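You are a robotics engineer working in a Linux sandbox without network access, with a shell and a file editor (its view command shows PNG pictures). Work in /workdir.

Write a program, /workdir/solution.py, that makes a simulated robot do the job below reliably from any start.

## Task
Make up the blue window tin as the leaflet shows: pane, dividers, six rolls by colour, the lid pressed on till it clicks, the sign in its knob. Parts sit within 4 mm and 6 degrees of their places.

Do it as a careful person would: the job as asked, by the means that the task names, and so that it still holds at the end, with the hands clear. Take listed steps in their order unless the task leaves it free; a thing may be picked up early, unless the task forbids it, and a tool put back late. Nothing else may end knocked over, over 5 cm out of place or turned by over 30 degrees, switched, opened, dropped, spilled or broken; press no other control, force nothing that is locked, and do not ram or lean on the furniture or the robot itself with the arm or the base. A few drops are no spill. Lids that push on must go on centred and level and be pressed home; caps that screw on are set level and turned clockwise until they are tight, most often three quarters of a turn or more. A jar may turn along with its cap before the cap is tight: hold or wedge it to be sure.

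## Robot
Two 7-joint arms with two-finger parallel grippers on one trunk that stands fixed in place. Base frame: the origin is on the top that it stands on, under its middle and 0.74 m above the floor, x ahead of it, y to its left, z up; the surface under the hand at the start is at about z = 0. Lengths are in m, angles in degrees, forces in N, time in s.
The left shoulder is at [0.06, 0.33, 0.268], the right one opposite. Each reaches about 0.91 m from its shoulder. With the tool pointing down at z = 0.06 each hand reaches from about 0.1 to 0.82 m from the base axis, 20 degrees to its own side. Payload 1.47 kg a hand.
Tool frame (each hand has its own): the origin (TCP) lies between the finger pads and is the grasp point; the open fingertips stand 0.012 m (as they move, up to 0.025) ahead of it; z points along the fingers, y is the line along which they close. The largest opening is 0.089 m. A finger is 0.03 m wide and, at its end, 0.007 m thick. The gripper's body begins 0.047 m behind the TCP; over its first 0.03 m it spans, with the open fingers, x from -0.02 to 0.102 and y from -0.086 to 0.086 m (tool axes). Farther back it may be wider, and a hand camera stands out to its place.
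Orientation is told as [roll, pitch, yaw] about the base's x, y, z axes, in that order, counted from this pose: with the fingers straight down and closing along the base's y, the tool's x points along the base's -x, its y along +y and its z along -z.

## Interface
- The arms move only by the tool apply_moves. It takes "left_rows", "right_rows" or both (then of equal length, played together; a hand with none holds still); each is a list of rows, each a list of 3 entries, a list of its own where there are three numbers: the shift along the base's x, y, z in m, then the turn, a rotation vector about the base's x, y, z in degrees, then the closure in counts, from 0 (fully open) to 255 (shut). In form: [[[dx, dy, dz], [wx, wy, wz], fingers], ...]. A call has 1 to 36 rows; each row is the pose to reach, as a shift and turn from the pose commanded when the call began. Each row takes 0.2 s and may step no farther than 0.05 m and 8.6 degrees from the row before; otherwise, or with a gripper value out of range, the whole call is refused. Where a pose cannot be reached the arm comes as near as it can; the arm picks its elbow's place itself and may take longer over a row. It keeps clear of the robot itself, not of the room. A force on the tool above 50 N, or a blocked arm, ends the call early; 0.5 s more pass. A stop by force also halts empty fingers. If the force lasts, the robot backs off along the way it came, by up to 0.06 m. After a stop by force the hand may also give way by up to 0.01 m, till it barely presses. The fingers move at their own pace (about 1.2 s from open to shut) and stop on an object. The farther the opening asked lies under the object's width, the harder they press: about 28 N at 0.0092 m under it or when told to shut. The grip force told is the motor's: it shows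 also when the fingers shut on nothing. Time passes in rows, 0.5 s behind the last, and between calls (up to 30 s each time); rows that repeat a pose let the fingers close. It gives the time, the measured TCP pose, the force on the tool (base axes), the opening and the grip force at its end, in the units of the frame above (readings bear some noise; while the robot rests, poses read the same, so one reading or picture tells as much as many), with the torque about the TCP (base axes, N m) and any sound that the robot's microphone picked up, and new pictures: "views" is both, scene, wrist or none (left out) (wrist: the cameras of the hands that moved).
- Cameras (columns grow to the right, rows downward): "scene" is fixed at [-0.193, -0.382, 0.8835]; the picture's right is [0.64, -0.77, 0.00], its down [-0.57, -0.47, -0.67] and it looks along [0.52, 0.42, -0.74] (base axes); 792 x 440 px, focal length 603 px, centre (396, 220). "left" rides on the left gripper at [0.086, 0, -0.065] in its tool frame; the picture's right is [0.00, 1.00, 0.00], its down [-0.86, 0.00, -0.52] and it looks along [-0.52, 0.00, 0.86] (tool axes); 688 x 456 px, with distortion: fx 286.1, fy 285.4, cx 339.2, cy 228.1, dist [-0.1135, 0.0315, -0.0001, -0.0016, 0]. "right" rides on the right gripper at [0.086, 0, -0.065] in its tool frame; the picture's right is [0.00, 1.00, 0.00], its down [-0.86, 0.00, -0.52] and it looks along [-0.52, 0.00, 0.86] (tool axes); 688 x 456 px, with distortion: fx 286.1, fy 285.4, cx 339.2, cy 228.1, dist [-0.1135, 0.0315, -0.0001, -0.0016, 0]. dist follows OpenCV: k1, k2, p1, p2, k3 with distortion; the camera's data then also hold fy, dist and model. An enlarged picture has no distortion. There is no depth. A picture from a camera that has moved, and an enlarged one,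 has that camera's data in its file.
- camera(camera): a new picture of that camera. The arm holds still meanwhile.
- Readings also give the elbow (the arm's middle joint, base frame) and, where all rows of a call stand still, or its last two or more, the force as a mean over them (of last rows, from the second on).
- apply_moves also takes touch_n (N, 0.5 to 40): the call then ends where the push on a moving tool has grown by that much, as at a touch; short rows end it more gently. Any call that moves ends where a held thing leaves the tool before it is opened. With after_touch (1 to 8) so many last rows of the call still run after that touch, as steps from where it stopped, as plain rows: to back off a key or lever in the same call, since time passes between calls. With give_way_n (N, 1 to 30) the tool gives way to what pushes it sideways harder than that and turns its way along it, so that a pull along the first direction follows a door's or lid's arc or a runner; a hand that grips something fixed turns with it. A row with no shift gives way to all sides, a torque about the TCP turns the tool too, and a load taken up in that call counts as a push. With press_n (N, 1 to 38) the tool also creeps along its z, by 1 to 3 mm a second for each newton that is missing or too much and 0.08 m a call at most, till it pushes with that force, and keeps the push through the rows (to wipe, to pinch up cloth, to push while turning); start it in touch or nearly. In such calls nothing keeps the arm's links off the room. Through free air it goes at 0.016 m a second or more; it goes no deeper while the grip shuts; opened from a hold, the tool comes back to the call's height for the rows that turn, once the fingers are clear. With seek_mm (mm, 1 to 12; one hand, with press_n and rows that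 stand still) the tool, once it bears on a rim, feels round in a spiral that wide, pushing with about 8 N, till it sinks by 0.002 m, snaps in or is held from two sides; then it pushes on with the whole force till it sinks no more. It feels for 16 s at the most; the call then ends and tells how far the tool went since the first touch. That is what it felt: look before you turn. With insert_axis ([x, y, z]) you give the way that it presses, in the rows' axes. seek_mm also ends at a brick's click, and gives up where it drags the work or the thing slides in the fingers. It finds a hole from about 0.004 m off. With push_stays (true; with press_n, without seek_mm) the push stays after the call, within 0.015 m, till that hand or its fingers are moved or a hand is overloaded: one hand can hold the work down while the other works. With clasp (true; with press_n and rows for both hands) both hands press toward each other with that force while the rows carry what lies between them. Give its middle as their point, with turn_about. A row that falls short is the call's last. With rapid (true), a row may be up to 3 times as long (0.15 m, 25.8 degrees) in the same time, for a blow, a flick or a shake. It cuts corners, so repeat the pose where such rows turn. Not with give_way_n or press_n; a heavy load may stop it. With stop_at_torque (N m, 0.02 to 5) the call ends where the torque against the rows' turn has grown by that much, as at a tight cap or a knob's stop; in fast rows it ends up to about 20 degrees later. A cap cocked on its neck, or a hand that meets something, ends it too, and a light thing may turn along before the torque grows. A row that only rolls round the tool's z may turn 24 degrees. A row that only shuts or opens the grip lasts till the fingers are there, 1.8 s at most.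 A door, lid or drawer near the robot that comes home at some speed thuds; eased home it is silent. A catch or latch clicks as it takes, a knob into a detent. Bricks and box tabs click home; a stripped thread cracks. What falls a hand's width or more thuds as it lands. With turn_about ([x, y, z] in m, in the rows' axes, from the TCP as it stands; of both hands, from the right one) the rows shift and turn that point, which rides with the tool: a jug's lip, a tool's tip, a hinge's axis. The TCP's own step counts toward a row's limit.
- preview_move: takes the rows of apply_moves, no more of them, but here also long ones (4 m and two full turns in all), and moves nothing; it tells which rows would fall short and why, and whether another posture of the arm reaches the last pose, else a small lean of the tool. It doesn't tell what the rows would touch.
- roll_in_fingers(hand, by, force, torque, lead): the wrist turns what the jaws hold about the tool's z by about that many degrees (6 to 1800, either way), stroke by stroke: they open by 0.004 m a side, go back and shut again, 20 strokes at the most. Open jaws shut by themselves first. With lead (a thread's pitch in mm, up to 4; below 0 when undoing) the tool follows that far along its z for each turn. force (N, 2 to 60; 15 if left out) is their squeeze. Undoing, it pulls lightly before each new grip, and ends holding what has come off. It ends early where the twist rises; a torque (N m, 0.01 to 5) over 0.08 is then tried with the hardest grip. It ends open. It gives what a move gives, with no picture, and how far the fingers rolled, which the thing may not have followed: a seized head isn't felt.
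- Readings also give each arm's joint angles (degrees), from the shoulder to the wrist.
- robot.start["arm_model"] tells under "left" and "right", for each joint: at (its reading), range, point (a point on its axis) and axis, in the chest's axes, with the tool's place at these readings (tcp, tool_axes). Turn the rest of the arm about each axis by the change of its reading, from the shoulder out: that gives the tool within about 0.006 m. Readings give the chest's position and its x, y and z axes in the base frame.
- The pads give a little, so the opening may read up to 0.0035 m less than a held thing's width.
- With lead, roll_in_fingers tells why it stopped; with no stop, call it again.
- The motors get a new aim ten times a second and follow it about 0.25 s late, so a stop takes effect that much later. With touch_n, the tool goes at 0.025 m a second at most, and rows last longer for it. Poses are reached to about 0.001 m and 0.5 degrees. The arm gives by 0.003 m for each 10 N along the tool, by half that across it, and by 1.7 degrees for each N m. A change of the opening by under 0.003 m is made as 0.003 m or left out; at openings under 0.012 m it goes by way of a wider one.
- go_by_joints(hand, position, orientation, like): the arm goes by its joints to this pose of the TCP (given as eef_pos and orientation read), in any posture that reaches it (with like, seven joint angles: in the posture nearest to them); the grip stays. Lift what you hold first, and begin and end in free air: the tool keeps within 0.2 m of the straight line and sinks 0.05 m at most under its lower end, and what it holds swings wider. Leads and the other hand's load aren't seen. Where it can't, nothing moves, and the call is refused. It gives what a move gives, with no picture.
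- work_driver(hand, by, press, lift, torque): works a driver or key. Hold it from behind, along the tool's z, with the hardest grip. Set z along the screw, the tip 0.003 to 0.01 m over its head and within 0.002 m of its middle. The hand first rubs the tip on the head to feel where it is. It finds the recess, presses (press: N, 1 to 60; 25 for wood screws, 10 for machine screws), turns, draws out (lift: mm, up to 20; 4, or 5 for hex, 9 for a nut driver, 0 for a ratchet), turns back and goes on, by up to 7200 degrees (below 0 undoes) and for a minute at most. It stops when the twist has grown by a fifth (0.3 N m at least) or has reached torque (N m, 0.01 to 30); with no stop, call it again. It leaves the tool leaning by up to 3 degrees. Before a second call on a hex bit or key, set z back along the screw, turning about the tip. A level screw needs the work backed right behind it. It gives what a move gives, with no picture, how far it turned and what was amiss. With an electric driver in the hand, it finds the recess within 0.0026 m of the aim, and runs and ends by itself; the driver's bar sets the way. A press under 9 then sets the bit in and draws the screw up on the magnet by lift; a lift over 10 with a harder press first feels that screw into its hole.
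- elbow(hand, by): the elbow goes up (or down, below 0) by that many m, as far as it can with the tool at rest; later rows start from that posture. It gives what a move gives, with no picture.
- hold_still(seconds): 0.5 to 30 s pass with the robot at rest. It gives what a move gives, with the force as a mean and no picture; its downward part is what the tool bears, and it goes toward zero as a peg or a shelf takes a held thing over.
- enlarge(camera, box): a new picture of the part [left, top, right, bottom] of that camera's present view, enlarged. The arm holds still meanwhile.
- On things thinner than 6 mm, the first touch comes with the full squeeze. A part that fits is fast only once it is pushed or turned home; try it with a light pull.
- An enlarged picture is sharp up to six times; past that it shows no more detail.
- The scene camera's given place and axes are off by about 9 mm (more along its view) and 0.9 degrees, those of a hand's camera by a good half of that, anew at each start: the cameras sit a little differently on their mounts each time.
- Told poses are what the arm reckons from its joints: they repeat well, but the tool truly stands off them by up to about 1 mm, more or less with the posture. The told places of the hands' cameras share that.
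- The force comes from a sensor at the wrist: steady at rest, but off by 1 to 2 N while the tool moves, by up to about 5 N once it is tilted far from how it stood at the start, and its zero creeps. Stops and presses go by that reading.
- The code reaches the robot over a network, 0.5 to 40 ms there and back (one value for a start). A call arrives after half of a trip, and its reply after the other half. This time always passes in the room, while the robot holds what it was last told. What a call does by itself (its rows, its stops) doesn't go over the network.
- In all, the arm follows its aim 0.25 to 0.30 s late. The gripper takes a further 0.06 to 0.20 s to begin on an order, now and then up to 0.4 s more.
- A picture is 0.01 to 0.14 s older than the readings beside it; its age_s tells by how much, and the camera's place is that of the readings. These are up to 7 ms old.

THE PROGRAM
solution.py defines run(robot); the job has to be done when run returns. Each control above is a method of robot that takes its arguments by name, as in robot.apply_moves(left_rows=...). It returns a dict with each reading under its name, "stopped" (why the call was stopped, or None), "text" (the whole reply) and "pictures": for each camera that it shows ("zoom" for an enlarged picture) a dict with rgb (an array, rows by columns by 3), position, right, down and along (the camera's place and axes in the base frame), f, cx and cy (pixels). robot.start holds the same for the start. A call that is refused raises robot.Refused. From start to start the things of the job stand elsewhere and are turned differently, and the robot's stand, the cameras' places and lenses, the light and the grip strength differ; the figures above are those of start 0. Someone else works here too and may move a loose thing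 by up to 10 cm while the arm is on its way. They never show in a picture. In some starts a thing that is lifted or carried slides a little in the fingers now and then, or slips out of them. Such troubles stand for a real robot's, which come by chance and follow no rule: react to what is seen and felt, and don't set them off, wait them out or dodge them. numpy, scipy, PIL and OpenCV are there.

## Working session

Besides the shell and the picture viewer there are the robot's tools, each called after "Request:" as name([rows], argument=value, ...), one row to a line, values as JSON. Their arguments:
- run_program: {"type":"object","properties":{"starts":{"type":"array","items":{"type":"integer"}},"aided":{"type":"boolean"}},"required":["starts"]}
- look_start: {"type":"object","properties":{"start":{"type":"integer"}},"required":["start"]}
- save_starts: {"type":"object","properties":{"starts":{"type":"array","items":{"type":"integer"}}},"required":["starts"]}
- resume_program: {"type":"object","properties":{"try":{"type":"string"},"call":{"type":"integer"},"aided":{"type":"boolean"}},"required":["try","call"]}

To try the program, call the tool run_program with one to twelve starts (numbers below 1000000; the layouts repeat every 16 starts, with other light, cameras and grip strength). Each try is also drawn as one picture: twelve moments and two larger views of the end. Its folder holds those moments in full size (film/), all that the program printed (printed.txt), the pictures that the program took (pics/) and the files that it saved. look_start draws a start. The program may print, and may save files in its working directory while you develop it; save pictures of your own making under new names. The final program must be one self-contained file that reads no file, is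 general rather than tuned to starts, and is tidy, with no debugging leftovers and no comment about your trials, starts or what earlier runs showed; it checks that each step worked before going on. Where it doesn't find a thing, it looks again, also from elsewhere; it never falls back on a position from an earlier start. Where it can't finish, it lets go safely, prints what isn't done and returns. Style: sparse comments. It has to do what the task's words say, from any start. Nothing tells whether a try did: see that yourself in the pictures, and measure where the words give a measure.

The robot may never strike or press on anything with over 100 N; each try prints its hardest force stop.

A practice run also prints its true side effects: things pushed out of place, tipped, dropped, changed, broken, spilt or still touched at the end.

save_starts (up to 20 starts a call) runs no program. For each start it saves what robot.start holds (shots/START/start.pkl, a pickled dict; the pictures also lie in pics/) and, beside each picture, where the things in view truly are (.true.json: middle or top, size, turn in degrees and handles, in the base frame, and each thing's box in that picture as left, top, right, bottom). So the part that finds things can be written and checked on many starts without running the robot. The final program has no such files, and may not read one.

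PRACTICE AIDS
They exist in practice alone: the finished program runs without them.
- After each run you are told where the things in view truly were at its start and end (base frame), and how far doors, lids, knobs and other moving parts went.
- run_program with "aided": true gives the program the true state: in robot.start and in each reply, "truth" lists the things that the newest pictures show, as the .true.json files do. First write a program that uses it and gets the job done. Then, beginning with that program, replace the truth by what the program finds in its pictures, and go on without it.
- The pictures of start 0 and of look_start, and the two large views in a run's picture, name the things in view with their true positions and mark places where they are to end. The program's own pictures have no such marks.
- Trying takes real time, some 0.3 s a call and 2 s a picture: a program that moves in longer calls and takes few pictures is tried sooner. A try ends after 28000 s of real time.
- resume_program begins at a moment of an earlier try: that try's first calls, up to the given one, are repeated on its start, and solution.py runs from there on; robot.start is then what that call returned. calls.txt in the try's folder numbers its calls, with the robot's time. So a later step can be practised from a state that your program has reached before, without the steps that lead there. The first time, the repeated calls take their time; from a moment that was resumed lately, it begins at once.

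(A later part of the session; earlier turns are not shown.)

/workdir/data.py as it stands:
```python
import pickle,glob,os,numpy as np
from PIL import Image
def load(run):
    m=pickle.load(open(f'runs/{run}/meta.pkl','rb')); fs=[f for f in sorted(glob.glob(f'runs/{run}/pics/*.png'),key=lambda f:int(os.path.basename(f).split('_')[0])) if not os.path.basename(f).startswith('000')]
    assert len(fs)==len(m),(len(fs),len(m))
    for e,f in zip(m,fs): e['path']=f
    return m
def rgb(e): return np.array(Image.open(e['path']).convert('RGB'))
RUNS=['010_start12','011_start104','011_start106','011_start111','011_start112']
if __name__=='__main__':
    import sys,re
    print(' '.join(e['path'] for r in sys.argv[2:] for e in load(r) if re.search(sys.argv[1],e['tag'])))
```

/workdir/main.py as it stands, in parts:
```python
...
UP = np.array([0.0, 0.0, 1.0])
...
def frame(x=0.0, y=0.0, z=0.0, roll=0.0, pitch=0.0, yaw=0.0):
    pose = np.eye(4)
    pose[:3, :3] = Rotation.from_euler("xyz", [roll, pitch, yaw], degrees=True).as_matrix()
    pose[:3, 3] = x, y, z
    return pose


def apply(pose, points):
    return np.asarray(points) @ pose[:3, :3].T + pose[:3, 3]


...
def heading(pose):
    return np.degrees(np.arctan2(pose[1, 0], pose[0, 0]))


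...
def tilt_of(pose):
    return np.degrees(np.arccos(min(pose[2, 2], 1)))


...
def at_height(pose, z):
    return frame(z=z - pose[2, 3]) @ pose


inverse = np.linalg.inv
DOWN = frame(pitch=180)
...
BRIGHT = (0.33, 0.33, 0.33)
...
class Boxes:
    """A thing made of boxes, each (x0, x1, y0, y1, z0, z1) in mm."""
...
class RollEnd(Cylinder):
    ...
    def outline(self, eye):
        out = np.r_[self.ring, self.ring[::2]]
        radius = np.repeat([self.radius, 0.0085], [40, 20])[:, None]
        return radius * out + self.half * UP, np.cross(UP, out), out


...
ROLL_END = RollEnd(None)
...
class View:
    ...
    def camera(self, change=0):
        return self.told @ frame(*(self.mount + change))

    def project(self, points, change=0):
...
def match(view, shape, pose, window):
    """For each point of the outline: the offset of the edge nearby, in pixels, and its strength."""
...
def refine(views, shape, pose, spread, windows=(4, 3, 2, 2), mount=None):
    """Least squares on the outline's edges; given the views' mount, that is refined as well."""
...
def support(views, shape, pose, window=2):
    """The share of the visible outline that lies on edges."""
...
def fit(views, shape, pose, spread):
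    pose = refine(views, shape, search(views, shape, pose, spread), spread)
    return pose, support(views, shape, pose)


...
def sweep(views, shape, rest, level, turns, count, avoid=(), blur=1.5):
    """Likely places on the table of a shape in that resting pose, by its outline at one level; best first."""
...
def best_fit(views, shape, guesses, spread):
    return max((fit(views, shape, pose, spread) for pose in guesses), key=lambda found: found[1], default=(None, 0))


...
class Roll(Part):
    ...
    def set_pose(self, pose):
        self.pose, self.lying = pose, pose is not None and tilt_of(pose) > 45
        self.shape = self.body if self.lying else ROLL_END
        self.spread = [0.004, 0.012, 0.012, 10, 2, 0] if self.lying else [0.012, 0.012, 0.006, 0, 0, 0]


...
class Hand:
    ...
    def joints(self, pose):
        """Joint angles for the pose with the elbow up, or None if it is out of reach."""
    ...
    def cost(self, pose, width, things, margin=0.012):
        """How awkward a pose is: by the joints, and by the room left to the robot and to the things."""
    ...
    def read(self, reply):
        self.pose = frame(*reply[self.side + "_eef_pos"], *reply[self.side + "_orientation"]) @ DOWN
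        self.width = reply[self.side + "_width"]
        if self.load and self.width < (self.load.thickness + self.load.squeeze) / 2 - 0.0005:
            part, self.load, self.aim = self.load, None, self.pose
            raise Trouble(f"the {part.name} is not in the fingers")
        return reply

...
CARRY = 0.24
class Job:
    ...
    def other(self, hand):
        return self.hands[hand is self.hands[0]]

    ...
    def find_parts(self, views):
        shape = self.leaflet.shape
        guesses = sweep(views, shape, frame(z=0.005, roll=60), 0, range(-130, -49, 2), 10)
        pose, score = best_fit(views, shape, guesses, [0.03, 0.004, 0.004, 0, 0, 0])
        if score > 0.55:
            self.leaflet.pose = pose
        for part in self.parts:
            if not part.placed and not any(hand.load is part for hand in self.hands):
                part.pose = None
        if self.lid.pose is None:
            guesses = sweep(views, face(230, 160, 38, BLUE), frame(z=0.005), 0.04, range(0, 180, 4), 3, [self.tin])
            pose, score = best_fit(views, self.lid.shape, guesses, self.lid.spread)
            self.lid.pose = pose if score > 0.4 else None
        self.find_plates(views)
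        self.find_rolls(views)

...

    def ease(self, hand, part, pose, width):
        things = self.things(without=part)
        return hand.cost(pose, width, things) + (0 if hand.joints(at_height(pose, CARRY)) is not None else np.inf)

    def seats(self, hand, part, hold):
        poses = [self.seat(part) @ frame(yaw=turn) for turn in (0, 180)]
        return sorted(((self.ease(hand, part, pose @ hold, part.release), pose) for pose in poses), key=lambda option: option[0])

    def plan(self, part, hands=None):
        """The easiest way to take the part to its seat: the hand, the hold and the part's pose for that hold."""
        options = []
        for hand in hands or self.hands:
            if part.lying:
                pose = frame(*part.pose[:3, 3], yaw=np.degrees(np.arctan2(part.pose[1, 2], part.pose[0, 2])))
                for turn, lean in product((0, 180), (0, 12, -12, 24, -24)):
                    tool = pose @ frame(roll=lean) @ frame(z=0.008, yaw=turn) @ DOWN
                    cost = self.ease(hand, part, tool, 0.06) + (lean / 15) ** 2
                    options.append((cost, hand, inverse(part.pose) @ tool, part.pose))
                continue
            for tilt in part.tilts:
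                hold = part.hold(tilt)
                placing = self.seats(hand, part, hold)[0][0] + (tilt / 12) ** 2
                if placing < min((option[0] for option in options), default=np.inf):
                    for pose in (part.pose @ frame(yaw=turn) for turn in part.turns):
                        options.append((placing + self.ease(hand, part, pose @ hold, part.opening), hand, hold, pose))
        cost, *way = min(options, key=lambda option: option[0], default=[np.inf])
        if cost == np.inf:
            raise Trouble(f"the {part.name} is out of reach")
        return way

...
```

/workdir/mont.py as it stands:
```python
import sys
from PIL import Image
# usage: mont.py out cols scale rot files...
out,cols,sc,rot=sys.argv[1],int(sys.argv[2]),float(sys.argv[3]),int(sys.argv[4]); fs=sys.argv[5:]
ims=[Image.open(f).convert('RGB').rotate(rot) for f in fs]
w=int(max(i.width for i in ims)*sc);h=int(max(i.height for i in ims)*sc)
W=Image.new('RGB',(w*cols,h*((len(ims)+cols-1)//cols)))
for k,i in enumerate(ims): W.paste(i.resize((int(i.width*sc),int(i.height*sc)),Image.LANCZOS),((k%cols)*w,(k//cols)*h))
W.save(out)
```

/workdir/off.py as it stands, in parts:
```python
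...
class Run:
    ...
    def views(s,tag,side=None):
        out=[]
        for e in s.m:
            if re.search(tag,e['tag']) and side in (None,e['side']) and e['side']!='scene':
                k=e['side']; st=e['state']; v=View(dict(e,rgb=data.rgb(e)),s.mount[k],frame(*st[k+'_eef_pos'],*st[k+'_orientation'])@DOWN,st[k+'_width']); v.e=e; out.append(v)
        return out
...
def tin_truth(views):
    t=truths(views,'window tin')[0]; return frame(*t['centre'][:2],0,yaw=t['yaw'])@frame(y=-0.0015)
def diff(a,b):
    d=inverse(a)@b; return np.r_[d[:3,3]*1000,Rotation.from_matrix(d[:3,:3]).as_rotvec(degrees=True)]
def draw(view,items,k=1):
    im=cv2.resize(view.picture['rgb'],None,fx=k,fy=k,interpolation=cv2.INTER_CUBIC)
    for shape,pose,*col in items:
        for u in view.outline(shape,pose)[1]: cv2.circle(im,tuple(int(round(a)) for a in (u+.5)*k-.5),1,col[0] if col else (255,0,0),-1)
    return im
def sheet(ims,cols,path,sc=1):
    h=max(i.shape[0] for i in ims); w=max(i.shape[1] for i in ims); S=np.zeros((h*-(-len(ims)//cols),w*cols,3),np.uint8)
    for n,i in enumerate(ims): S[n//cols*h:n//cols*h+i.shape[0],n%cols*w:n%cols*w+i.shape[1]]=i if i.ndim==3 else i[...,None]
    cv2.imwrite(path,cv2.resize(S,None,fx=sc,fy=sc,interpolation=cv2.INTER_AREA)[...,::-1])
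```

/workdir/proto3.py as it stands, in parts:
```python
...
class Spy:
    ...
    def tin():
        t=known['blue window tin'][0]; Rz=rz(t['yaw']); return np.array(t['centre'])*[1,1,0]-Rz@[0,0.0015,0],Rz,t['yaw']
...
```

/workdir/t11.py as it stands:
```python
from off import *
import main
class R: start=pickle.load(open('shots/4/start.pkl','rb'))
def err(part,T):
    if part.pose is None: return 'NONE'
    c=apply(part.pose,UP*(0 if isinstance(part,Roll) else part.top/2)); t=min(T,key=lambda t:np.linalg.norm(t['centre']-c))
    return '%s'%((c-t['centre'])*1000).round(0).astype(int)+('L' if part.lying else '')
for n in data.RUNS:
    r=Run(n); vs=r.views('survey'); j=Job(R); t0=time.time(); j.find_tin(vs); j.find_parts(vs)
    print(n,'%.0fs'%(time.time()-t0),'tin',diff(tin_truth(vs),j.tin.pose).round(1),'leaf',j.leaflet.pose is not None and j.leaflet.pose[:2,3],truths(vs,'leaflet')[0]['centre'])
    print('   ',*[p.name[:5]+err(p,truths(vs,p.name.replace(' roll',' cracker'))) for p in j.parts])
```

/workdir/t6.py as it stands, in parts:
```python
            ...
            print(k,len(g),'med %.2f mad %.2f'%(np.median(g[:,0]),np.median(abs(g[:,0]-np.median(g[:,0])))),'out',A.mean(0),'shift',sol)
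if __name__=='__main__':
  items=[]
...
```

```bash
cd /workdir && cat > t12.py <<'E'
from off import *
r=Run('011_start112'); vs=r.views('survey'); shape=Boxes([(-210, 210, 0, 300, 0, 0)], BRIGHT)
for g in sweep(vs, shape, frame(z=0.005, roll=60), 0, range(-130, -49, 2), 14):
    q,s=fit(vs,shape,g,[0.03, 0.004, 0.004, 0, 0, 0]); print(g[:2,3],round(heading(g)),round(float(s),2),end=' | ')
print()
# radial profile of edges at true pose
prof=[]
for n in data.RUNS[1:]:
    r=Run(n)
    for v in r.views('^over .*roll'):
        T=[t for t in v.e['truth'] if v.e['tag'][5:] ==t['name'] and t['tilt']==0]
        if not T: continue
        c=v.camera(); t=min(T,key=lambda t:np.linalg.norm(v.project(np.array([t['centre']]))-[344,228]))
        p=frame(*t['centre']); q=refine([v],ROLL_END,p,[.003,.003,0,0,0,0],(6,4,3)); pts,nrm,off,st=match(v,ROLL_END,q,6)
        if len(pts)<60: continue
        k=1000*np.linalg.norm(c[:3,3]-p[:3,3]-[0,0,.049])/v.picture['f']
        prof.append([np.median(off[:40])*k,np.median(off[40:])*k,*diff(p,q)[:2],support([v],ROLL_END,q,3)])
print(np.median(prof,0),np.std(prof,0),len(prof))
ims=[]
for n in data.RUNS[1:3]:
    r=Run(n)
    for v in r.views('^pre .*roll')[:3]:
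        t=min([t for t in v.e['truth'] if 'cracker roll' in t['name']],key=lambda t:np.linalg.norm(np.array(t['centre'])[:2]-v.e['state']['right_eef_pos'][:2]))
        if t['tilt']==0: ims.append(draw(v,[(ROLL_END,frame(*t['centre']))],3)[350:1000,750:1350])
sheet(ims[:3],3,'v/a.png')
E
python3 t12.py; cat > t13.py <<'E'
from off import *
import json,glob
def setup(k):
    class R: start=pickle.load(open(f'shots/{k}/start.pkl','rb'))
    T=[]
    for f in glob.glob(f'shots/{k}/pics/*.true.json'):
        for t in json.load(open(f))['things']:
            if not any(o['name']==t['name'] and o['centre']==t['centre'] for o in T): T.append(t)
    j=Job(R); g=lambda n:[t for t in T if n in t['name']]
    t=g('window tin')[0]; j.tin.pose=frame(*t['centre'][:2],0,yaw=t['yaw'])@frame(y=-.0015)
    t=g('leaflet')[0]; j.leaflet.pose=frame(*t['centre'][:2],.005,yaw=t['yaw'])@frame(y=-.0974,roll=60)
    for p in j.parts:
        c=g(p.name.replace(' roll',' cracker'))
        if not c: continue
        t=c[0]; T.remove(t)
        if isinstance(p,Roll): p.set_pose(frame(*t['centre'],pitch=t['tilt'],yaw=t['yaw']+90) if t['tilt'] else frame(*t['centre']))
        else: p.pose=frame(*t['centre'],yaw=t['yaw'])@frame(z=-p.top/2)
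    return j
if __name__=='__main__':
  for k in range(16):
    j=setup(k); o=[]; t0=time.time()
    for p in j.parts:
        if p.pose is None: o.append('?'); continue
        try:
            h,hold,pose=j.plan(p); tool=pose@hold; c1=j.ease(h,p,tool,.06 if p.lying else p.opening); s=h.side[0]+('L' if p.lying else '')
            if p.lying: h=j.other(h); hold=p.hold(); p.set_pose(p.seat)
            c2,seat=j.seats(h,p,hold)[0]; tl=tilt_of(tool@DOWN); o.append('%s%s:%.0f/%.0f'%(s,'t%.0f'%tl if tl>1 else '',c1,c2)); p.pose=seat; p.placed=True
        except Trouble as e: o.append('X')
    print(k,*o,'%.0fs'%(time.time()-t0))
E
python3 t13.py
```

```text
[0.53 0.12] -98 0.49 | [ 0.51 -0.03] -96 0.37 | [0.52 0.03] -96 0.54 | [ 0.51 -0.07] -96 0.41 | [0.45 0.37] -92 0.36 | [0.53 0.16] -98 0.49 | [0.52 0.06] -96 0.5 | [0.45 0.41] -92 0.35 | [0.52 0.44] -94 0.39 | [0.45 0.46] -92 0.36 | [0.45 0.3 ] -92 0.34 | [0.54 0.22] -96 0.52 | [0.52 0.4 ] -92 0.34 | [0.53 0.48] -94 0.38 | 
[-0.45 -0.37  1.54 -0.57  0.75] [0.15 0.12 0.61 0.49 0.1 ] 19
0 l:1/0 l:1/0 l:0/6 l:1/6 r:0/5 rt15:1/6 rL:1/4 l:1/4 l:1/4 lt15:2/5 l:1/0 l:0/0 4s
1 l:1/1 l:1/1 l:0/6 l:1/6 r:1/5 rt15:1/5 r:1/5 r:1/4 r:1/5 rt15:1/6 r:0/1 l:0/1 5s
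2 l:1/1 l:1/0 lt15:0/5 l:0/5 r:0/5 rt15:1/6 r:0/5 r:1/4 r:1/5 rt15:1/6 l:1/0 lt25:0/0 5s
3 l:1/1 l:1/1 l:0/6 l:0/6 r:0/5 rt15:1/6 r:1/5 r:1/4 r:0/4 rt15:1/5 r:0/1 lt15:0/1 4s
4 l:1/1 l:1/1 r:2/5 l:0/6 r:0/5 rL:1/8 r:1/5 r:1/4 r:0/5 rt15:1/6 rt15:0/0 lt35:0/1 4s
5 l:1/0 l:1/0 l:0/6 l:0/5 r:1/5 rt15:1/6 r:1/5 l:1/4 l:2/4 rt15:1/6 r:0/1 lt15:0/0 5s
6 l:1/0 l:0/1 r:2/6 l:0/6 r:0/5 rt15:1/6 r:0/5 r:1/4 r:0/5 rt15:1/5 rt25:0/1 lt25:0/1 4s
7 l:1/0 l:1/0 l:0/6 l:1/5 l:1/5 lt15:2/5 rL:1/4 l:1/3 l:1/4 lt15:1/5 l:1/0 l:0/0 4s
8 r:2/0 l:1/1 l:0/6 l:1/6 r:1/4 rLt12:3/8 r:1/4 r:1/3 r:1/5 rt15:1/5 r:0/0 l:0/1 2s
9 l:1/1 l:1/1 r:1/5 l:0/6 rt15:1/4 rt15:1/5 r:1/4 r:1/4 r:0/4 rt15:1/5 r:0/0 l:0/1 4s
10 l:1/0 l:1/0 l:0/5 l:1/5 r:1/5 rLt12:17/7 r:0/5 l:1/3 lt15:1/4 rL:1/7 l:1/0 l:0/0 4s
11 l:1/0 l:1/0 rt15:2/5 l:0/5 r:1/5 rL:1/7 r:0/5 l:1/3 r:1/5 rt15:1/6 r:0/1 lt35:0/0 3s
12 l:1/0 l:1/1 lt15:0/5 l:0/6 r:0/5 rL:1/8 rL:1/5 r:1/4 r:1/5 rt15:1/6 l:2/1 lt35:0/1 4s
13 l:1/1 l:1/0 l:1/5 l:1/6 l:1/4 rL:1/7 l:2/4 l:1/4 l:1/5 lt15:2/6 l:1/0 l:0/0 4s
14 l:1/0 l:1/0 l:0/5 l:0/5 r:1/5 rt15:1/6 r:0/5 l:1/3 l:1/4 lt15:2/5 r:0/1 l:0/0 4s
15 l:1/0 l:1/1 l:0/6 l:1/5 r:1/5 rt15:1/6 r:1/5 rL:1/4 r:1/5 rt15:1/6 r:0/1 l:0/1 5s
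```

View /workdir/v/a.png

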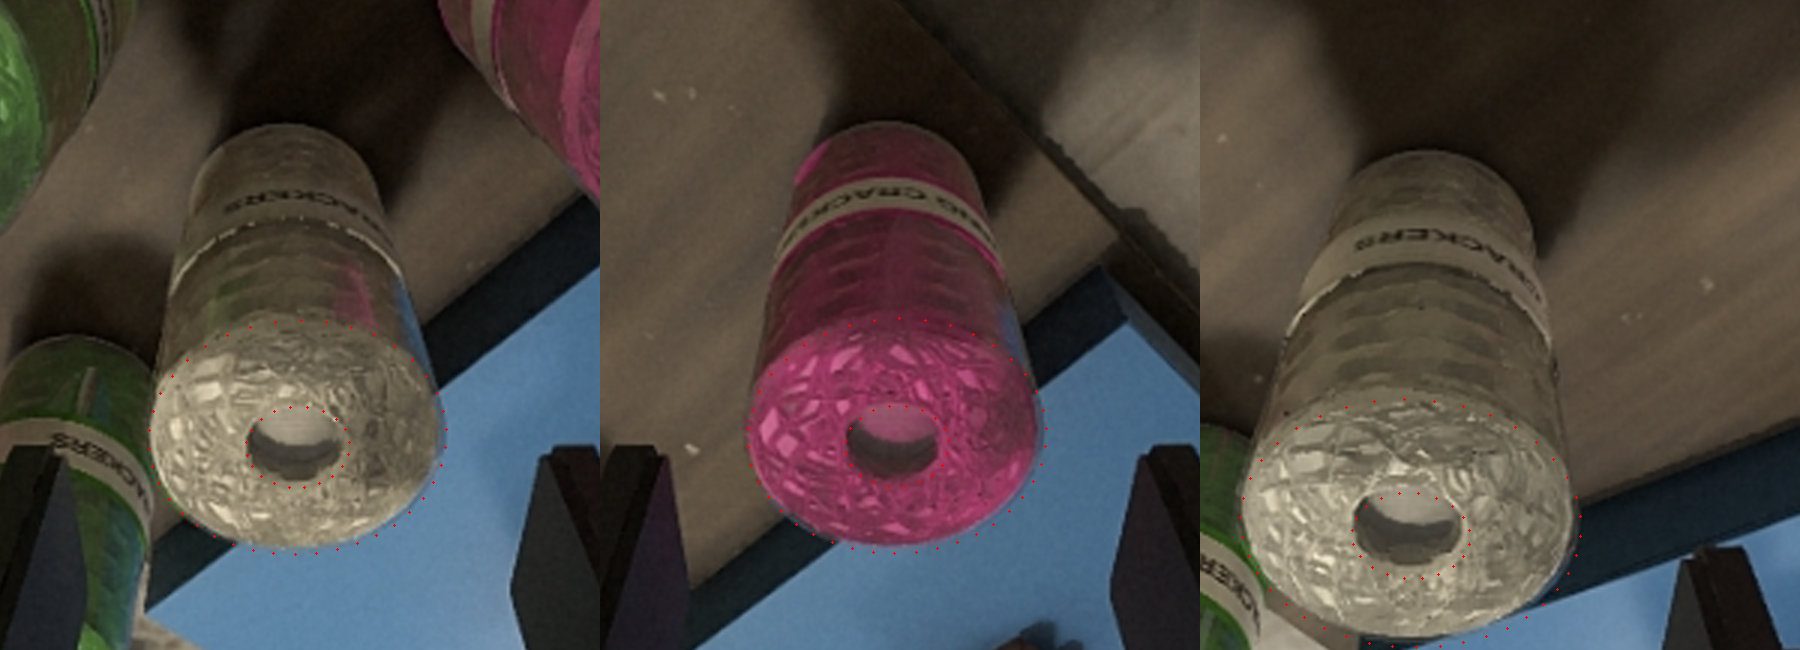

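```bash
cd /workdir && python3 - <<'E'
s=open('main.py').read()
s=s.replace('''        radius = np.repeat([self.radius, 0.0085], [40, 20])[:, None]
        return radius * out + self.half * UP, np.cross(UP, out), out''','''        radius = np.repeat([0.0243, 0.0082], [40, 20])[:, None]
        return radius * out + 0.0468 * UP, np.cross(UP, out), out''')
s=s.replace("best_fit(views, shape, guesses, [0.03, 0.004, 0.004, 0, 0, 0])","best_fit(views, shape, guesses, [0.03, 0.004, 0.004, 0, 1.5, 1])")
s=s.replace('''    def ease(self, hand, part, pose, width):
        things = self.things(without=part)
        return hand.cost(pose, width, things) + (0 if hand.joints(at_height(pose, CARRY)) is not None else np.inf)
''','''    def ease(self, hand, part, pose, width, margin=0.012):
        if hand.joints(at_height(pose, CARRY)) is None:
            return np.inf
        return hand.cost(pose, width, self.things(without=part), margin)
''')
s=s.replace("self.ease(hand, part, pose @ hold, part.release), pose)","self.ease(hand, part, pose @ hold, part.release, 0.005), pose)")
s=s.replace('''        for hand in hands or self.hands:
            if part.lying:''','''        for hand in hands or self.hands:
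            across = 20 * ((part.pose[1, 3] - self.tin.pose[1, 3]) * hand.sign > 0.12)
            if part.lying:''').replace("+ (lean / 15) ** 2","+ (lean / 15) ** 2 + across").replace("+ (tilt / 12) ** 2","+ (tilt / 12) ** 2 + across")
open('main.py','w').write(s)
E
cat > devtail.py <<'E'


# ======== development logging only ========
import pickle as _pk, time as _time, traceback as _tb
_LOG = open('log.txt', 'w')
_S = {}
def _log(*a):
    print('%6.0f' % _S['spy'].clock, *a, file=_LOG, flush=True)
def _f(v, k=1000): return '[' + ' '.join('%.1f' % (x * k) for x in v) + ']'
def _p(p): return 'None' if p is None else _f(p[:3, 3]) + _f(Rotation.from_matrix(p[:3, :3]).as_euler('xyz', degrees=True), 1)
def _d(a, b):
    d = inverse(a) @ b
    return _f(d[:3, 3]) + _f(Rotation.from_matrix(d[:3, :3]).as_rotvec(degrees=True), 1)
class _Spy:
    def __init__(s, robot):
        s._r, s.n, s.log, s.Refused, s.last, s.tag, s.clock, s.truth, s.hide = robot, 0, [], robot.Refused, robot.start, [], 0, [], True
        s.start = {k: v for k, v in robot.start.items() if k != 'truth'}
    def __getattr__(s, name):
        f = getattr(s._r, name)
        def call(**kw):
            s.n += 1
            try: r = f(**kw)
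            except s.Refused as e:
                _log('  REFUSED #%d' % s.n, name, kw.get('hand'), np.round(kw.get('position', 0), 3), np.round(kw.get('orientation', 0)), str(e)[:200]); raise
            if 'left_eef_pos' in r: s.last = r; s.clock = r['clock']
            truth = r.pop('truth', None)
            if truth: s.truth = truth
            extra = [l for l in r['text'].split('\n') if not l.startswith(('left', 'right', 'chest', 'clock'))]
            if extra and name not in ('camera', 'enlarge'):
                k = kw.get('hand') or ('left' if 'left_rows' in kw else 'right')
                _log('  #%d' % s.n, name, k, _f(r[k + '_eef_pos']), 'F', r[k + '_wrist_force'], 'w', r[k + '_width'], ' | '.join(extra)[:160])
            for k, p in r.get('pictures', {}).items():
                s.log.append(dict({a: b for a, b in p.items() if a != 'rgb'}, n=s.n, side=kw.get('camera', k), tag=' '.join(s.tag), truth=truth,
                    state={a: b for a, b in s.last.items() if a.startswith(('left', 'right'))}))
            return r
        return call
def _true(thing):
    if thing.pose is None: return ''
    c = apply(thing.pose, UP * (0 if isinstance(thing, Roll) else getattr(thing, 'top', 0.09) / 2) + [0, 0.0015 * (thing.name == 'tin'), 0])
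    T = [t for t in _S['spy'].truth if thing.name.replace(' roll', ' cracker').replace('tin', 'window tin') in t['name'] and 'leaflet' not in t['name']]
    if not T: return ''
    t = min(T, key=lambda t: np.linalg.norm(t['centre'] - c))
    return 'vs truth %s tilt %s' % (_f(thing.pose[:3, :3].T @ (c - t['centre'])), t['tilt'])
def _wrap(cls, name, after=None):
    f = getattr(cls, name)
    def g(self, *a, **k):
        spy = _S['spy']; label = name + ''.join(':' + x.name.replace(' ', '_') for x in a if isinstance(x, Thing)); spy.tag.append(label); _S['fits'] = []
        try:
            r = f(self, *a, **k)
            if after: _log(label, '#%d' % spy.n, after(self, r, *a))
            return r
        except Trouble as e:
            if not getattr(e, 'told', 0): e.told = 1; _log('TROUBLE #%d' % spy.n, label, e, _S['fits'][-3:])
            raise
        finally: spy.tag.pop()
    setattr(cls, name, g)
_support = support
def support(*a, **k):
    r = _support(*a, **k); _S['fits'].append(round(float(r), 2)); return r
_crinkles = crinkles
def crinkles(*a):
    r = _crinkles(*a); _log('   crinkles %.4f' % r, _S['fits'][-1:]); return r
_wrap(Job, 'overview'); _wrap(Job, 'recover', lambda j, r: '')
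_wrap(Job, 'calibrate', lambda j, r, h, g: (h.side, _S['fits'], _f(h.mount[:3]), _f(h.mount[3:], 1), _p(j.tin.pose), _true(j.tin)))
_wrap(Job, 'find_parts', lambda j, r, v: 'missing: ' + ','.join(t.name for t in [j.leaflet] + j.parts if t.pose is None))
_wrap(Job, 'inspect', lambda j, r, h, p: ' '.join(map(str, (h.side, _S['fits'], _p(p.pose), _true(p)))))
_wrap(Job, 'review', lambda j, r, h, *a: ' '.join(map(str, (h.side, _p(j.tin.pose), _true(j.tin)))))
_wrap(Job, 'check', lambda j, r, v, p: ' '.join(map(str, (p.placed, _S['fits'], p.pose is not None and _d(j.seat(p), p.pose), _true(p)))))
_wrap(Job, 'pick', lambda j, r, h, p, hold, pose: ' '.join(map(str, (h.side, _S['fits'], 'tilt %.0f' % tilt_of(h.pose @ DOWN), h.width))))
_wrap(Job, 'hand_over', lambda j, r, *a: _S['fits'])
_wrap(Job, 'tin_in_place', lambda j, r, *a: (r, _S['fits']))
_wrap(Job, 'lower', lambda j, r, h, seat, hold, *a: _d(seat, h.pose @ inverse(hold)))
_wrap(Job, 'set_in'); _wrap(Job, 'press_lid')
_run = run
def run(robot):
    spy = _S['spy'] = _Spy(robot); _S['fits'] = []; jobs = []; init = Job.__init__
    def keep(j, r): init(j, r); jobs.append(j)
    Job.__init__ = keep
    try: _run(spy)
    except Exception: _log(_tb.format_exc()); raise
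    finally:
        _log('END', [(p.name, p.tries) for p in jobs[0].parts if p.tries != 1 or not p.placed])
        _pk.dump(spy.log, open('meta.pkl', 'wb')); _pk.dump({h.side: h.mount for h in jobs[0].hands}, open('mount.pkl', 'wb'))
E
cat > build.py <<'E'
open('solution.py','w').write(open('main.py').read()+open('devtail.py').read())
E
python3 build.py; python3 -c "import ast;ast.parse(open('solution.py').read())"; rm -f log.txt; python3 t13.py; python3 t11.py | grep -c False
```

```text
0 l:1/0 l:1/0 l:0/2 l:1/2 r:0/2 r:1/2 rL:1/1 r:1/2 r:1/2 r:1/2 r:0/1 l:0/0 2s
1 l:1/1 l:1/1 l:0/2 l:1/2 r:1/1 r:1/1 r:1/1 r:1/1 r:1/2 r:1/1 r:0/1 l:0/1 3s
2 l:1/1 l:1/0 lt15:0/1 l:0/2 r:0/2 r:1/1 r:0/2 r:1/1 r:1/2 r:1/2 rt15:0/1 lt25:0/0 2s
3 l:1/1 l:1/1 l:0/2 l:0/2 r:0/1 r:1/1 r:1/1 r:1/1 r:0/1 r:1/1 r:0/1 lt15:0/1 2s
4 l:1/1 l:1/1 lt15:0/2 l:0/2 r:0/1 rL:1/1 r:1/1 r:1/0 r:0/1 r:1/1 rt15:0/0 lt35:0/1 2s
5 l:1/0 l:1/0 l:0/2 l:0/2 r:1/1 r:1/1 r:1/1 l:1/0 r:1/2 r:1/2 r:0/1 lt15:0/0 2s
6 l:1/0 l:0/1 lt15:2/1 l:0/2 r:0/2 r:1/1 r:0/1 r:1/1 r:0/1 r:1/1 rt25:0/1 lt25:0/1 2s
7 l:1/0 l:1/0 l:0/2 l:1/1 r:1/2 r:1/2 rL:1/1 r:1/1 r:1/2 r:1/2 r:0/1 l:0/0 3s
8 l:1/1 l:1/1 l:0/2 l:1/2 r:1/1 rLt12:3/2 r:1/1 r:1/0 r:1/1 r:1/1 r:0/0 l:0/1 2s
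9 l:1/1 l:1/1 l:0/3 l:0/2 rt15:1/1 r:1/1 r:1/1 r:1/0 r:0/1 r:1/1 r:0/0 l:0/1 2s
10 l:1/0 l:1/0 l:0/2 l:1/1 r:1/2 rLt12:17/1 r:0/2 r:1/1 rt15:1/3 rL:1/1 r:0/1 l:0/0 2s
11 l:1/0 l:1/0 lt25:0/1 l:0/1 r:1/2 rL:1/1 r:0/2 r:1/1 r:1/2 r:1/2 r:0/1 lt35:0/0 2s
12 l:1/0 l:1/1 lt15:0/2 l:0/2 r:0/1 rL:1/1 rL:1/1 r:1/1 r:1/1 r:1/2 rt15:0/1 lt35:0/1 2s
13 l:1/1 l:1/0 l:1/2 l:1/2 r:1/2 rL:1/1 r:0/2 r:1/1 r:1/2 r:1/2 r:0/1 l:0/0 3s
14 l:1/0 l:1/0 l:0/2 l:0/1 r:1/2 r:1/2 r:0/2 r:1/1 r:1/2 r:1/2 r:0/1 l:0/0 2s
15 l:1/0 l:1/1 l:0/2 l:1/2 r:1/2 r:1/2 r:1/1 rL:1/0 r:1/1 r:1/1 r:0/1 l:0/1 2s
0
```

Request:
run_program(starts=[204,208], aided=true)

```text
start 204: the program ran to its end; ended at 460 s after 226 calls; force stops 0; side effects: none; picture: runs/012_start204/film.png
truly, at the start (base frame, m): blue window tin middle [0.273, 0.016, 0.045], turned 166.0 degrees; window pane middle [0.413, 0.336, 0.05], turned -86.0 degrees; long divider middle [0.363, 0.332, 0.036], turned -86.0 degrees; short divider middle [0.265, 0.296, 0.036], turned -86.0 degrees; short divider middle [0.311, 0.359, 0.036], turned -86.0 degrees; yellow sign middle [0.213, 0.322, 0.036], turned -86.0 degrees; white cracker roll middle [0.403, -0.308, 0.057], turned -168.0 degrees; white cracker roll middle [0.524, -0.447, 0.025], turned 2.0 degrees; pink cracker roll middle [0.431, -0.476, 0.025], turned -2.0 degrees; pink cracker roll middle [0.491, -0.141, 0.057], turned 100.0 degrees; green cracker roll middle [0.413, -0.198, 0.057], turned -137.0 degrees; green cracker roll middle [0.522, -0.221, 0.057], turned 59.0 degrees; blue tin lid middle [0.239, -0.245, 0.036], turned 104.0 degrees; cracker tin leaflet middle [0.605, 0.071, 0.133], turned -84.0 degrees; slotted board middle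 [0.313, 0.329, 0.011], turned -86.0 degrees; roll board middle [0.37, -0.266, 0.004], turned -84.0 degrees
truly, at the end (base frame, m): blue window tin middle [0.273, 0.016, 0.045], turned 166.0 degrees; window pane middle [0.29, 0.087, 0.046], turned -14.0 degrees; long divider middle [0.362, 0.332, 0.036], turned -86.0 degrees; short divider middle [0.264, 0.296, 0.036], turned -86.0 degrees; short divider middle [0.31, 0.359, 0.036], turned -86.0 degrees; yellow sign middle [0.213, 0.322, 0.036], turned -86.0 degrees; white cracker roll middle [0.403, -0.308, 0.057], turned -168.0 degrees; white cracker roll middle [0.524, -0.447, 0.025], turned 2.0 degrees; pink cracker roll middle [0.431, -0.476, 0.025], turned -2.0 degrees; pink cracker roll middle [0.491, -0.141, 0.057], turned 100.0 degrees; green cracker roll middle [0.413, -0.198, 0.057], turned -137.0 degrees; green cracker roll middle [0.522, -0.221, 0.057], turned 59.0 degrees; blue tin lid middle [0.239, -0.245, 0.036], turned 104.0 degrees; slotted board middle [0.312, 0.329, 0.011], turned -86.0 degrees; roll board middle [0.37, -0.266, 0.004], turned -84.0 degrees
pane: the pane is not where it was
pane: the pane is not to be found
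pane: the pane is not to be found
pane: the pane is not to be found
pane: the pane is not to be found
Not done: pane, long divider, short divider, short divider, white roll, white roll, pink roll, pink roll, green roll, green roll, lid, sign

start 208: the program ran to its end; ended at 558 s after 302 calls; force stops 0; side effects: none; picture: runs/012_start208/film.png
truly, at the start (base frame, m): blue window tin middle [0.314, 0.148, 0.045], turned 152.0 degrees; window pane middle [0.493, 0.438, 0.05], turned -92.0 degrees; long divider middle [0.443, 0.44, 0.036], turned -92.0 degrees; short divider middle [0.342, 0.415, 0.036], turned -92.0 degrees; short divider middle [0.394, 0.473, 0.036], turned -92.0 degrees; yellow sign middle [0.293, 0.447, 0.036], turned -92.0 degrees; white cracker roll middle [0.386, -0.199, 0.057], turned 97.0 degrees; white cracker roll middle [0.458, -0.265, 0.057], turned 120.0 degrees; pink cracker roll middle [0.356, -0.355, 0.025], turned 174.0 degrees; pink cracker roll middle [0.471, -0.074, 0.057], turned -126.0 degrees; green cracker roll middle [0.379, -0.058, 0.057], turned 79.0 degrees; green cracker roll middle [0.462, -0.158, 0.057], turned -86.0 degrees; blue tin lid middle [0.209, -0.136, 0.038], turned 88.0 degrees; roll board middle [0.329, -0.145, 0.004], turned -96.0 degrees; cracker tin leaflet middle [0.628, 0.136, 0.133], turned -96.0 degrees; slotted board middle [0.393, 0.443, 0.011], turned -92.0 degrees
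truly, at the end (base frame, m): blue window tin middle [0.314, 0.148, 0.045], turned 152.0 degrees; window pane middle [0.347, 0.213, 0.046], turned 152.0 degrees; long divider middle [0.443, 0.44, 0.036], turned -92.0 degrees; short divider middle [0.342, 0.415, 0.036], turned -92.0 degrees; short divider middle [0.394, 0.472, 0.036], turned -92.0 degrees; yellow sign middle [0.293, 0.447, 0.036], turned -92.0 degrees; white cracker roll middle [0.386, -0.199, 0.057], turned 97.0 degrees; white cracker roll middle [0.458, -0.265, 0.057], turned 120.0 degrees; pink cracker roll middle [0.356, -0.355, 0.025], turned 174.0 degrees; pink cracker roll middle [0.471, -0.074, 0.057], turned -126.0 degrees; green cracker roll middle [0.379, -0.058, 0.057], turned 79.0 degrees; green cracker roll middle [0.462, -0.158, 0.057], turned -86.0 degrees; blue tin lid middle [0.209, -0.136, 0.038], turned 88.0 degrees; roll board middle [0.329, -0.145, 0.004], turned -96.0 degrees; slotted board middle [0.393, 0.443, 0.011], turned -92.0 degrees
pane: the pane is not where it was
pane: the pane is not where it was
pane: the pane is not to be found
pane: the pane is not where it was
pane: the pane is not to be found
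Not done: pane, long divider, short divider, short divider, white roll, white roll, pink roll, pink roll, green roll, green roll, lid, sign
```

```bash
cd /workdir && head -22 runs/012_start204/log.txt | cut -c1-220; head -14 runs/012_start208/log.txt | cut -c1-220; python3 mont.py v/a.png 3 0.9 0 $(python3 data.py '^review' 012_start204 | cut -d' ' -f1-3) $(python3 data.py '^review' 012_start208 | cut -d' ' -f1-3)
```

```text
    56 calibrate #39 ('left', [0.92, 0.74], '[-0.3 0.9 -2.8]', '[-0.6 0.2 -0.3]', '[272.9 17.9 0.0][0.0 0.0 166.4]', 'vs truth [0.6 -0.3 -0.0] tilt 0')
    83 calibrate #57 ('right', [0.88, 0.7], '[-5.0 -3.3 -1.7]', '[-0.3 0.1 -0.3]', '[273.2 17.8 0.0][0.0 0.0 166.3]', 'vs truth [0.3 -0.3 -0.0] tilt 0')
    83 find_parts #57 missing: 
   118 review #68 left [272.9 18.0 0.0][0.0 0.0 166.3] vs truth [0.6 -0.5 -0.0] tilt 0
   135 inspect:pane #78 left [0.93] [411.4 335.7 8.4][0.0 0.0 93.8] vs truth [-0.2 1.6 0.4] tilt 0
   154 pick:pane #87 left [0.87] tilt 0 0.0029
   158 tin_in_place #90 (np.True_, [0.91])
   183   #95 apply_moves left [290.1 86.3 93.4] F [-0.2, 0.0, 0.7] w 0.0029 stopped in row 36 (left hand): the force on the tool changed by as much as was asked; the commanded pose now lies on the row's line, as far alon
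   183 lower #95 [-0.7 0.5 0.4][-0.0 0.1 0.2]
   202 check:pane #108 False [0.48] [-0.0 1.5 3.2][-0.0 -0.6 -0.0] vs truth [-0.1 1.6 3.2] tilt 0
   202 review:pane #108 left [272.9 18.0 0.0][0.0 0.0 166.3] vs truth [0.6 -0.5 -0.0] tilt 0
   221 TROUBLE #119 inspect:pane the pane is not where it was [0.48]
   221 recover #119 
   260 find_parts #147 missing: pane
   260 recover #147 
   316 find_parts #173 missing: pane
   316 recover #173 
   376 find_parts #199 missing: pane
   376 recover #199 
   435 find_parts #225 missing: pane
   435 recover #225 
   460 END [('pane', 6), ('long divider', 0), ('short divider', 0), ('short divider', 0), ('white roll', 0), ('white roll', 0), ('pink roll', 0), ('pink roll', 0), ('green roll', 0), ('green roll', 0), ('lid', 0), ('sign
    57 calibrate #39 ('left', [0.88, 0.71], '[1.1 5.1 5.5]', '[-0.2 0.1 0.4]', '[314.7 150.1 0.0][0.0 0.0 151.4]', 'vs truth [0.4 -0.7 -0.0] tilt 0')
    80 calibrate #55 ('right', [0.89, 0.62], '[0.3 -5.2 -2.0]', '[-0.7 -0.2 -0.1]', '[315.0 149.4 0.0][0.0 0.0 151.8]', 'vs truth [-0.2 -0.2 -0.0] tilt 0')
    80 find_parts #55 missing: 
   110 review #66 left [314.4 150.1 0.0][0.0 0.0 151.4] vs truth [0.6 -0.5 -0.0] tilt 0
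   126 inspect:pane #76 left [0.74] [492.2 439.0 7.8][0.0 0.0 87.4] vs truth [1.0 0.8 -0.2] tilt 0
   147 pick:pane #85 left [0.73] tilt 0 0.0029
   151 tin_in_place #88 (np.True_, [0.78])
   175   #93 apply_moves left [348.1 212.4 96.9] F [0.1, -0.3, 0.1] w 0.0029 stopped in row 33 (left hand): the force on the tool changed by as much as was asked; the commanded pose now lies on the row's line, as far alo
   175 lower #93 [0.5 0.0 3.9][0.0 -0.1 0.1]
   194 check:pane #106 False [0.35] False 
   194 review:pane #106 left [314.4 150.0 0.0][0.0 0.0 151.3] vs truth [0.7 -0.5 -0.0] tilt 0
   233 find_parts #134 missing: 
   267 review #144 left [314.5 150.1 0.0][0.0 0.0 151.3] vs truth [0.6 -0.6 -0.0] tilt 0
   283 TROUBLE #154 inspect:pane the pane is not where it was [0.32]
```

View /workdir/v/a.png

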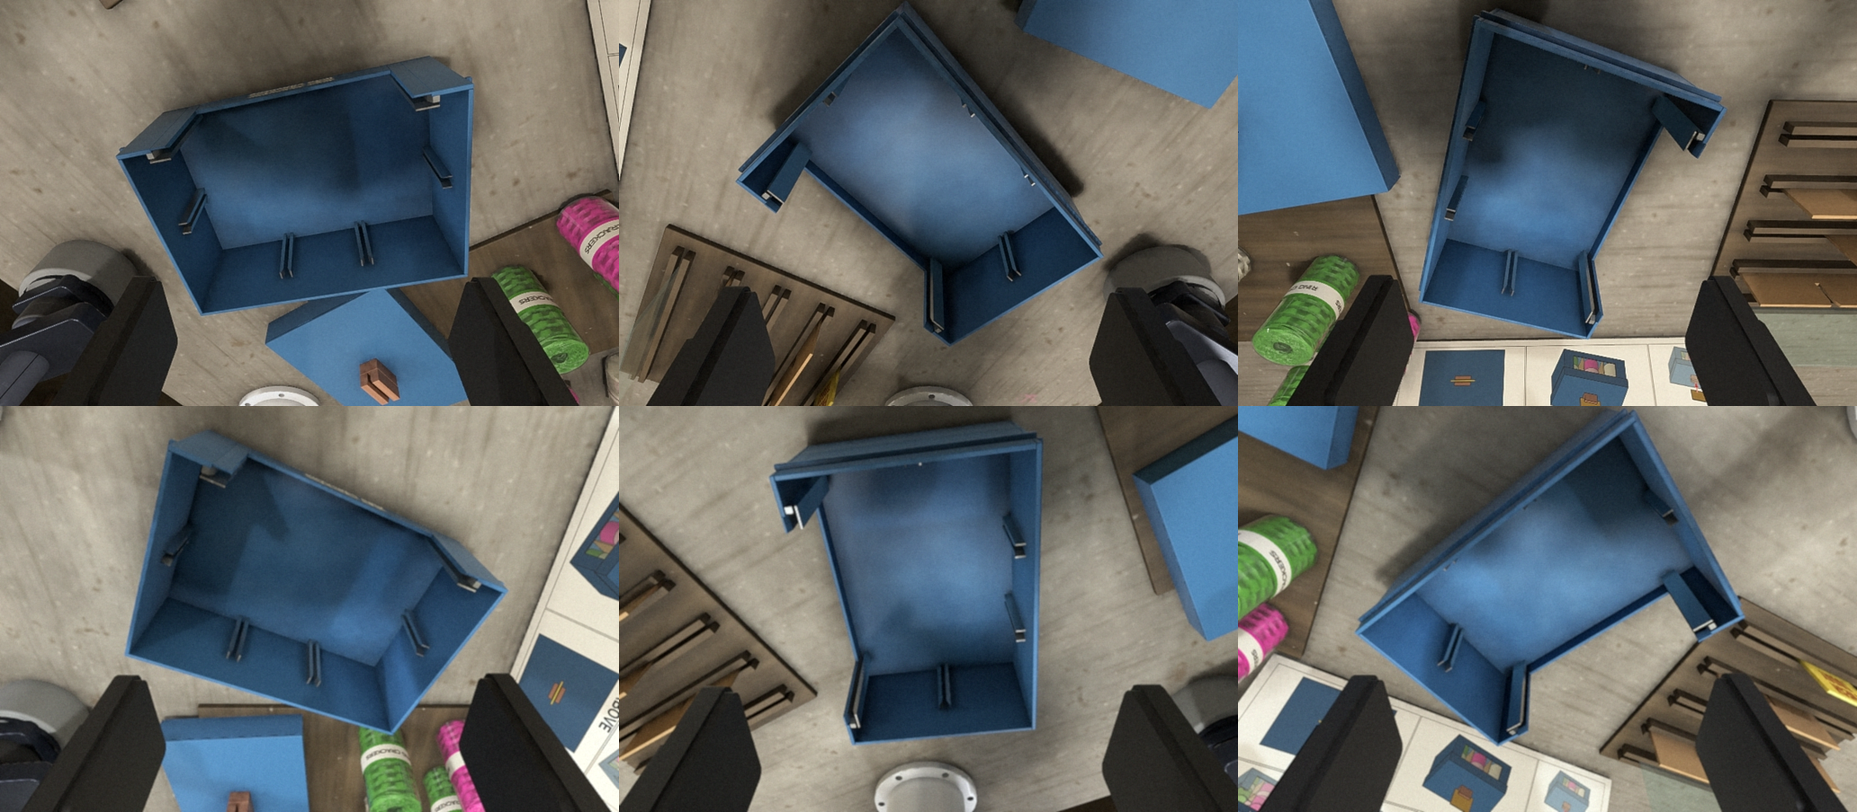

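```bash
cd /workdir && grep -h -m1 "commanded pose" runs/01[01]*/printed.txt | cut -c1-700 | head -1; python3 mont.py v/a.png 3 0.9 0 $(python3 data.py '^review:pane' 012_start204 012_start208)
```

```text
  l insert t 61.2 [0.2903 0.0858 0.0924] [0.3, 0.1, 166.2] w 0.0028 25.0 F [-0.2  0.2  0.7] [0.0, -0.05, 0.01] ["stopped in row 19 (left hand): the force on the tool changed by as much as was asked; the commanded pose now lies on the row's line, as far along as the tool got"]
```

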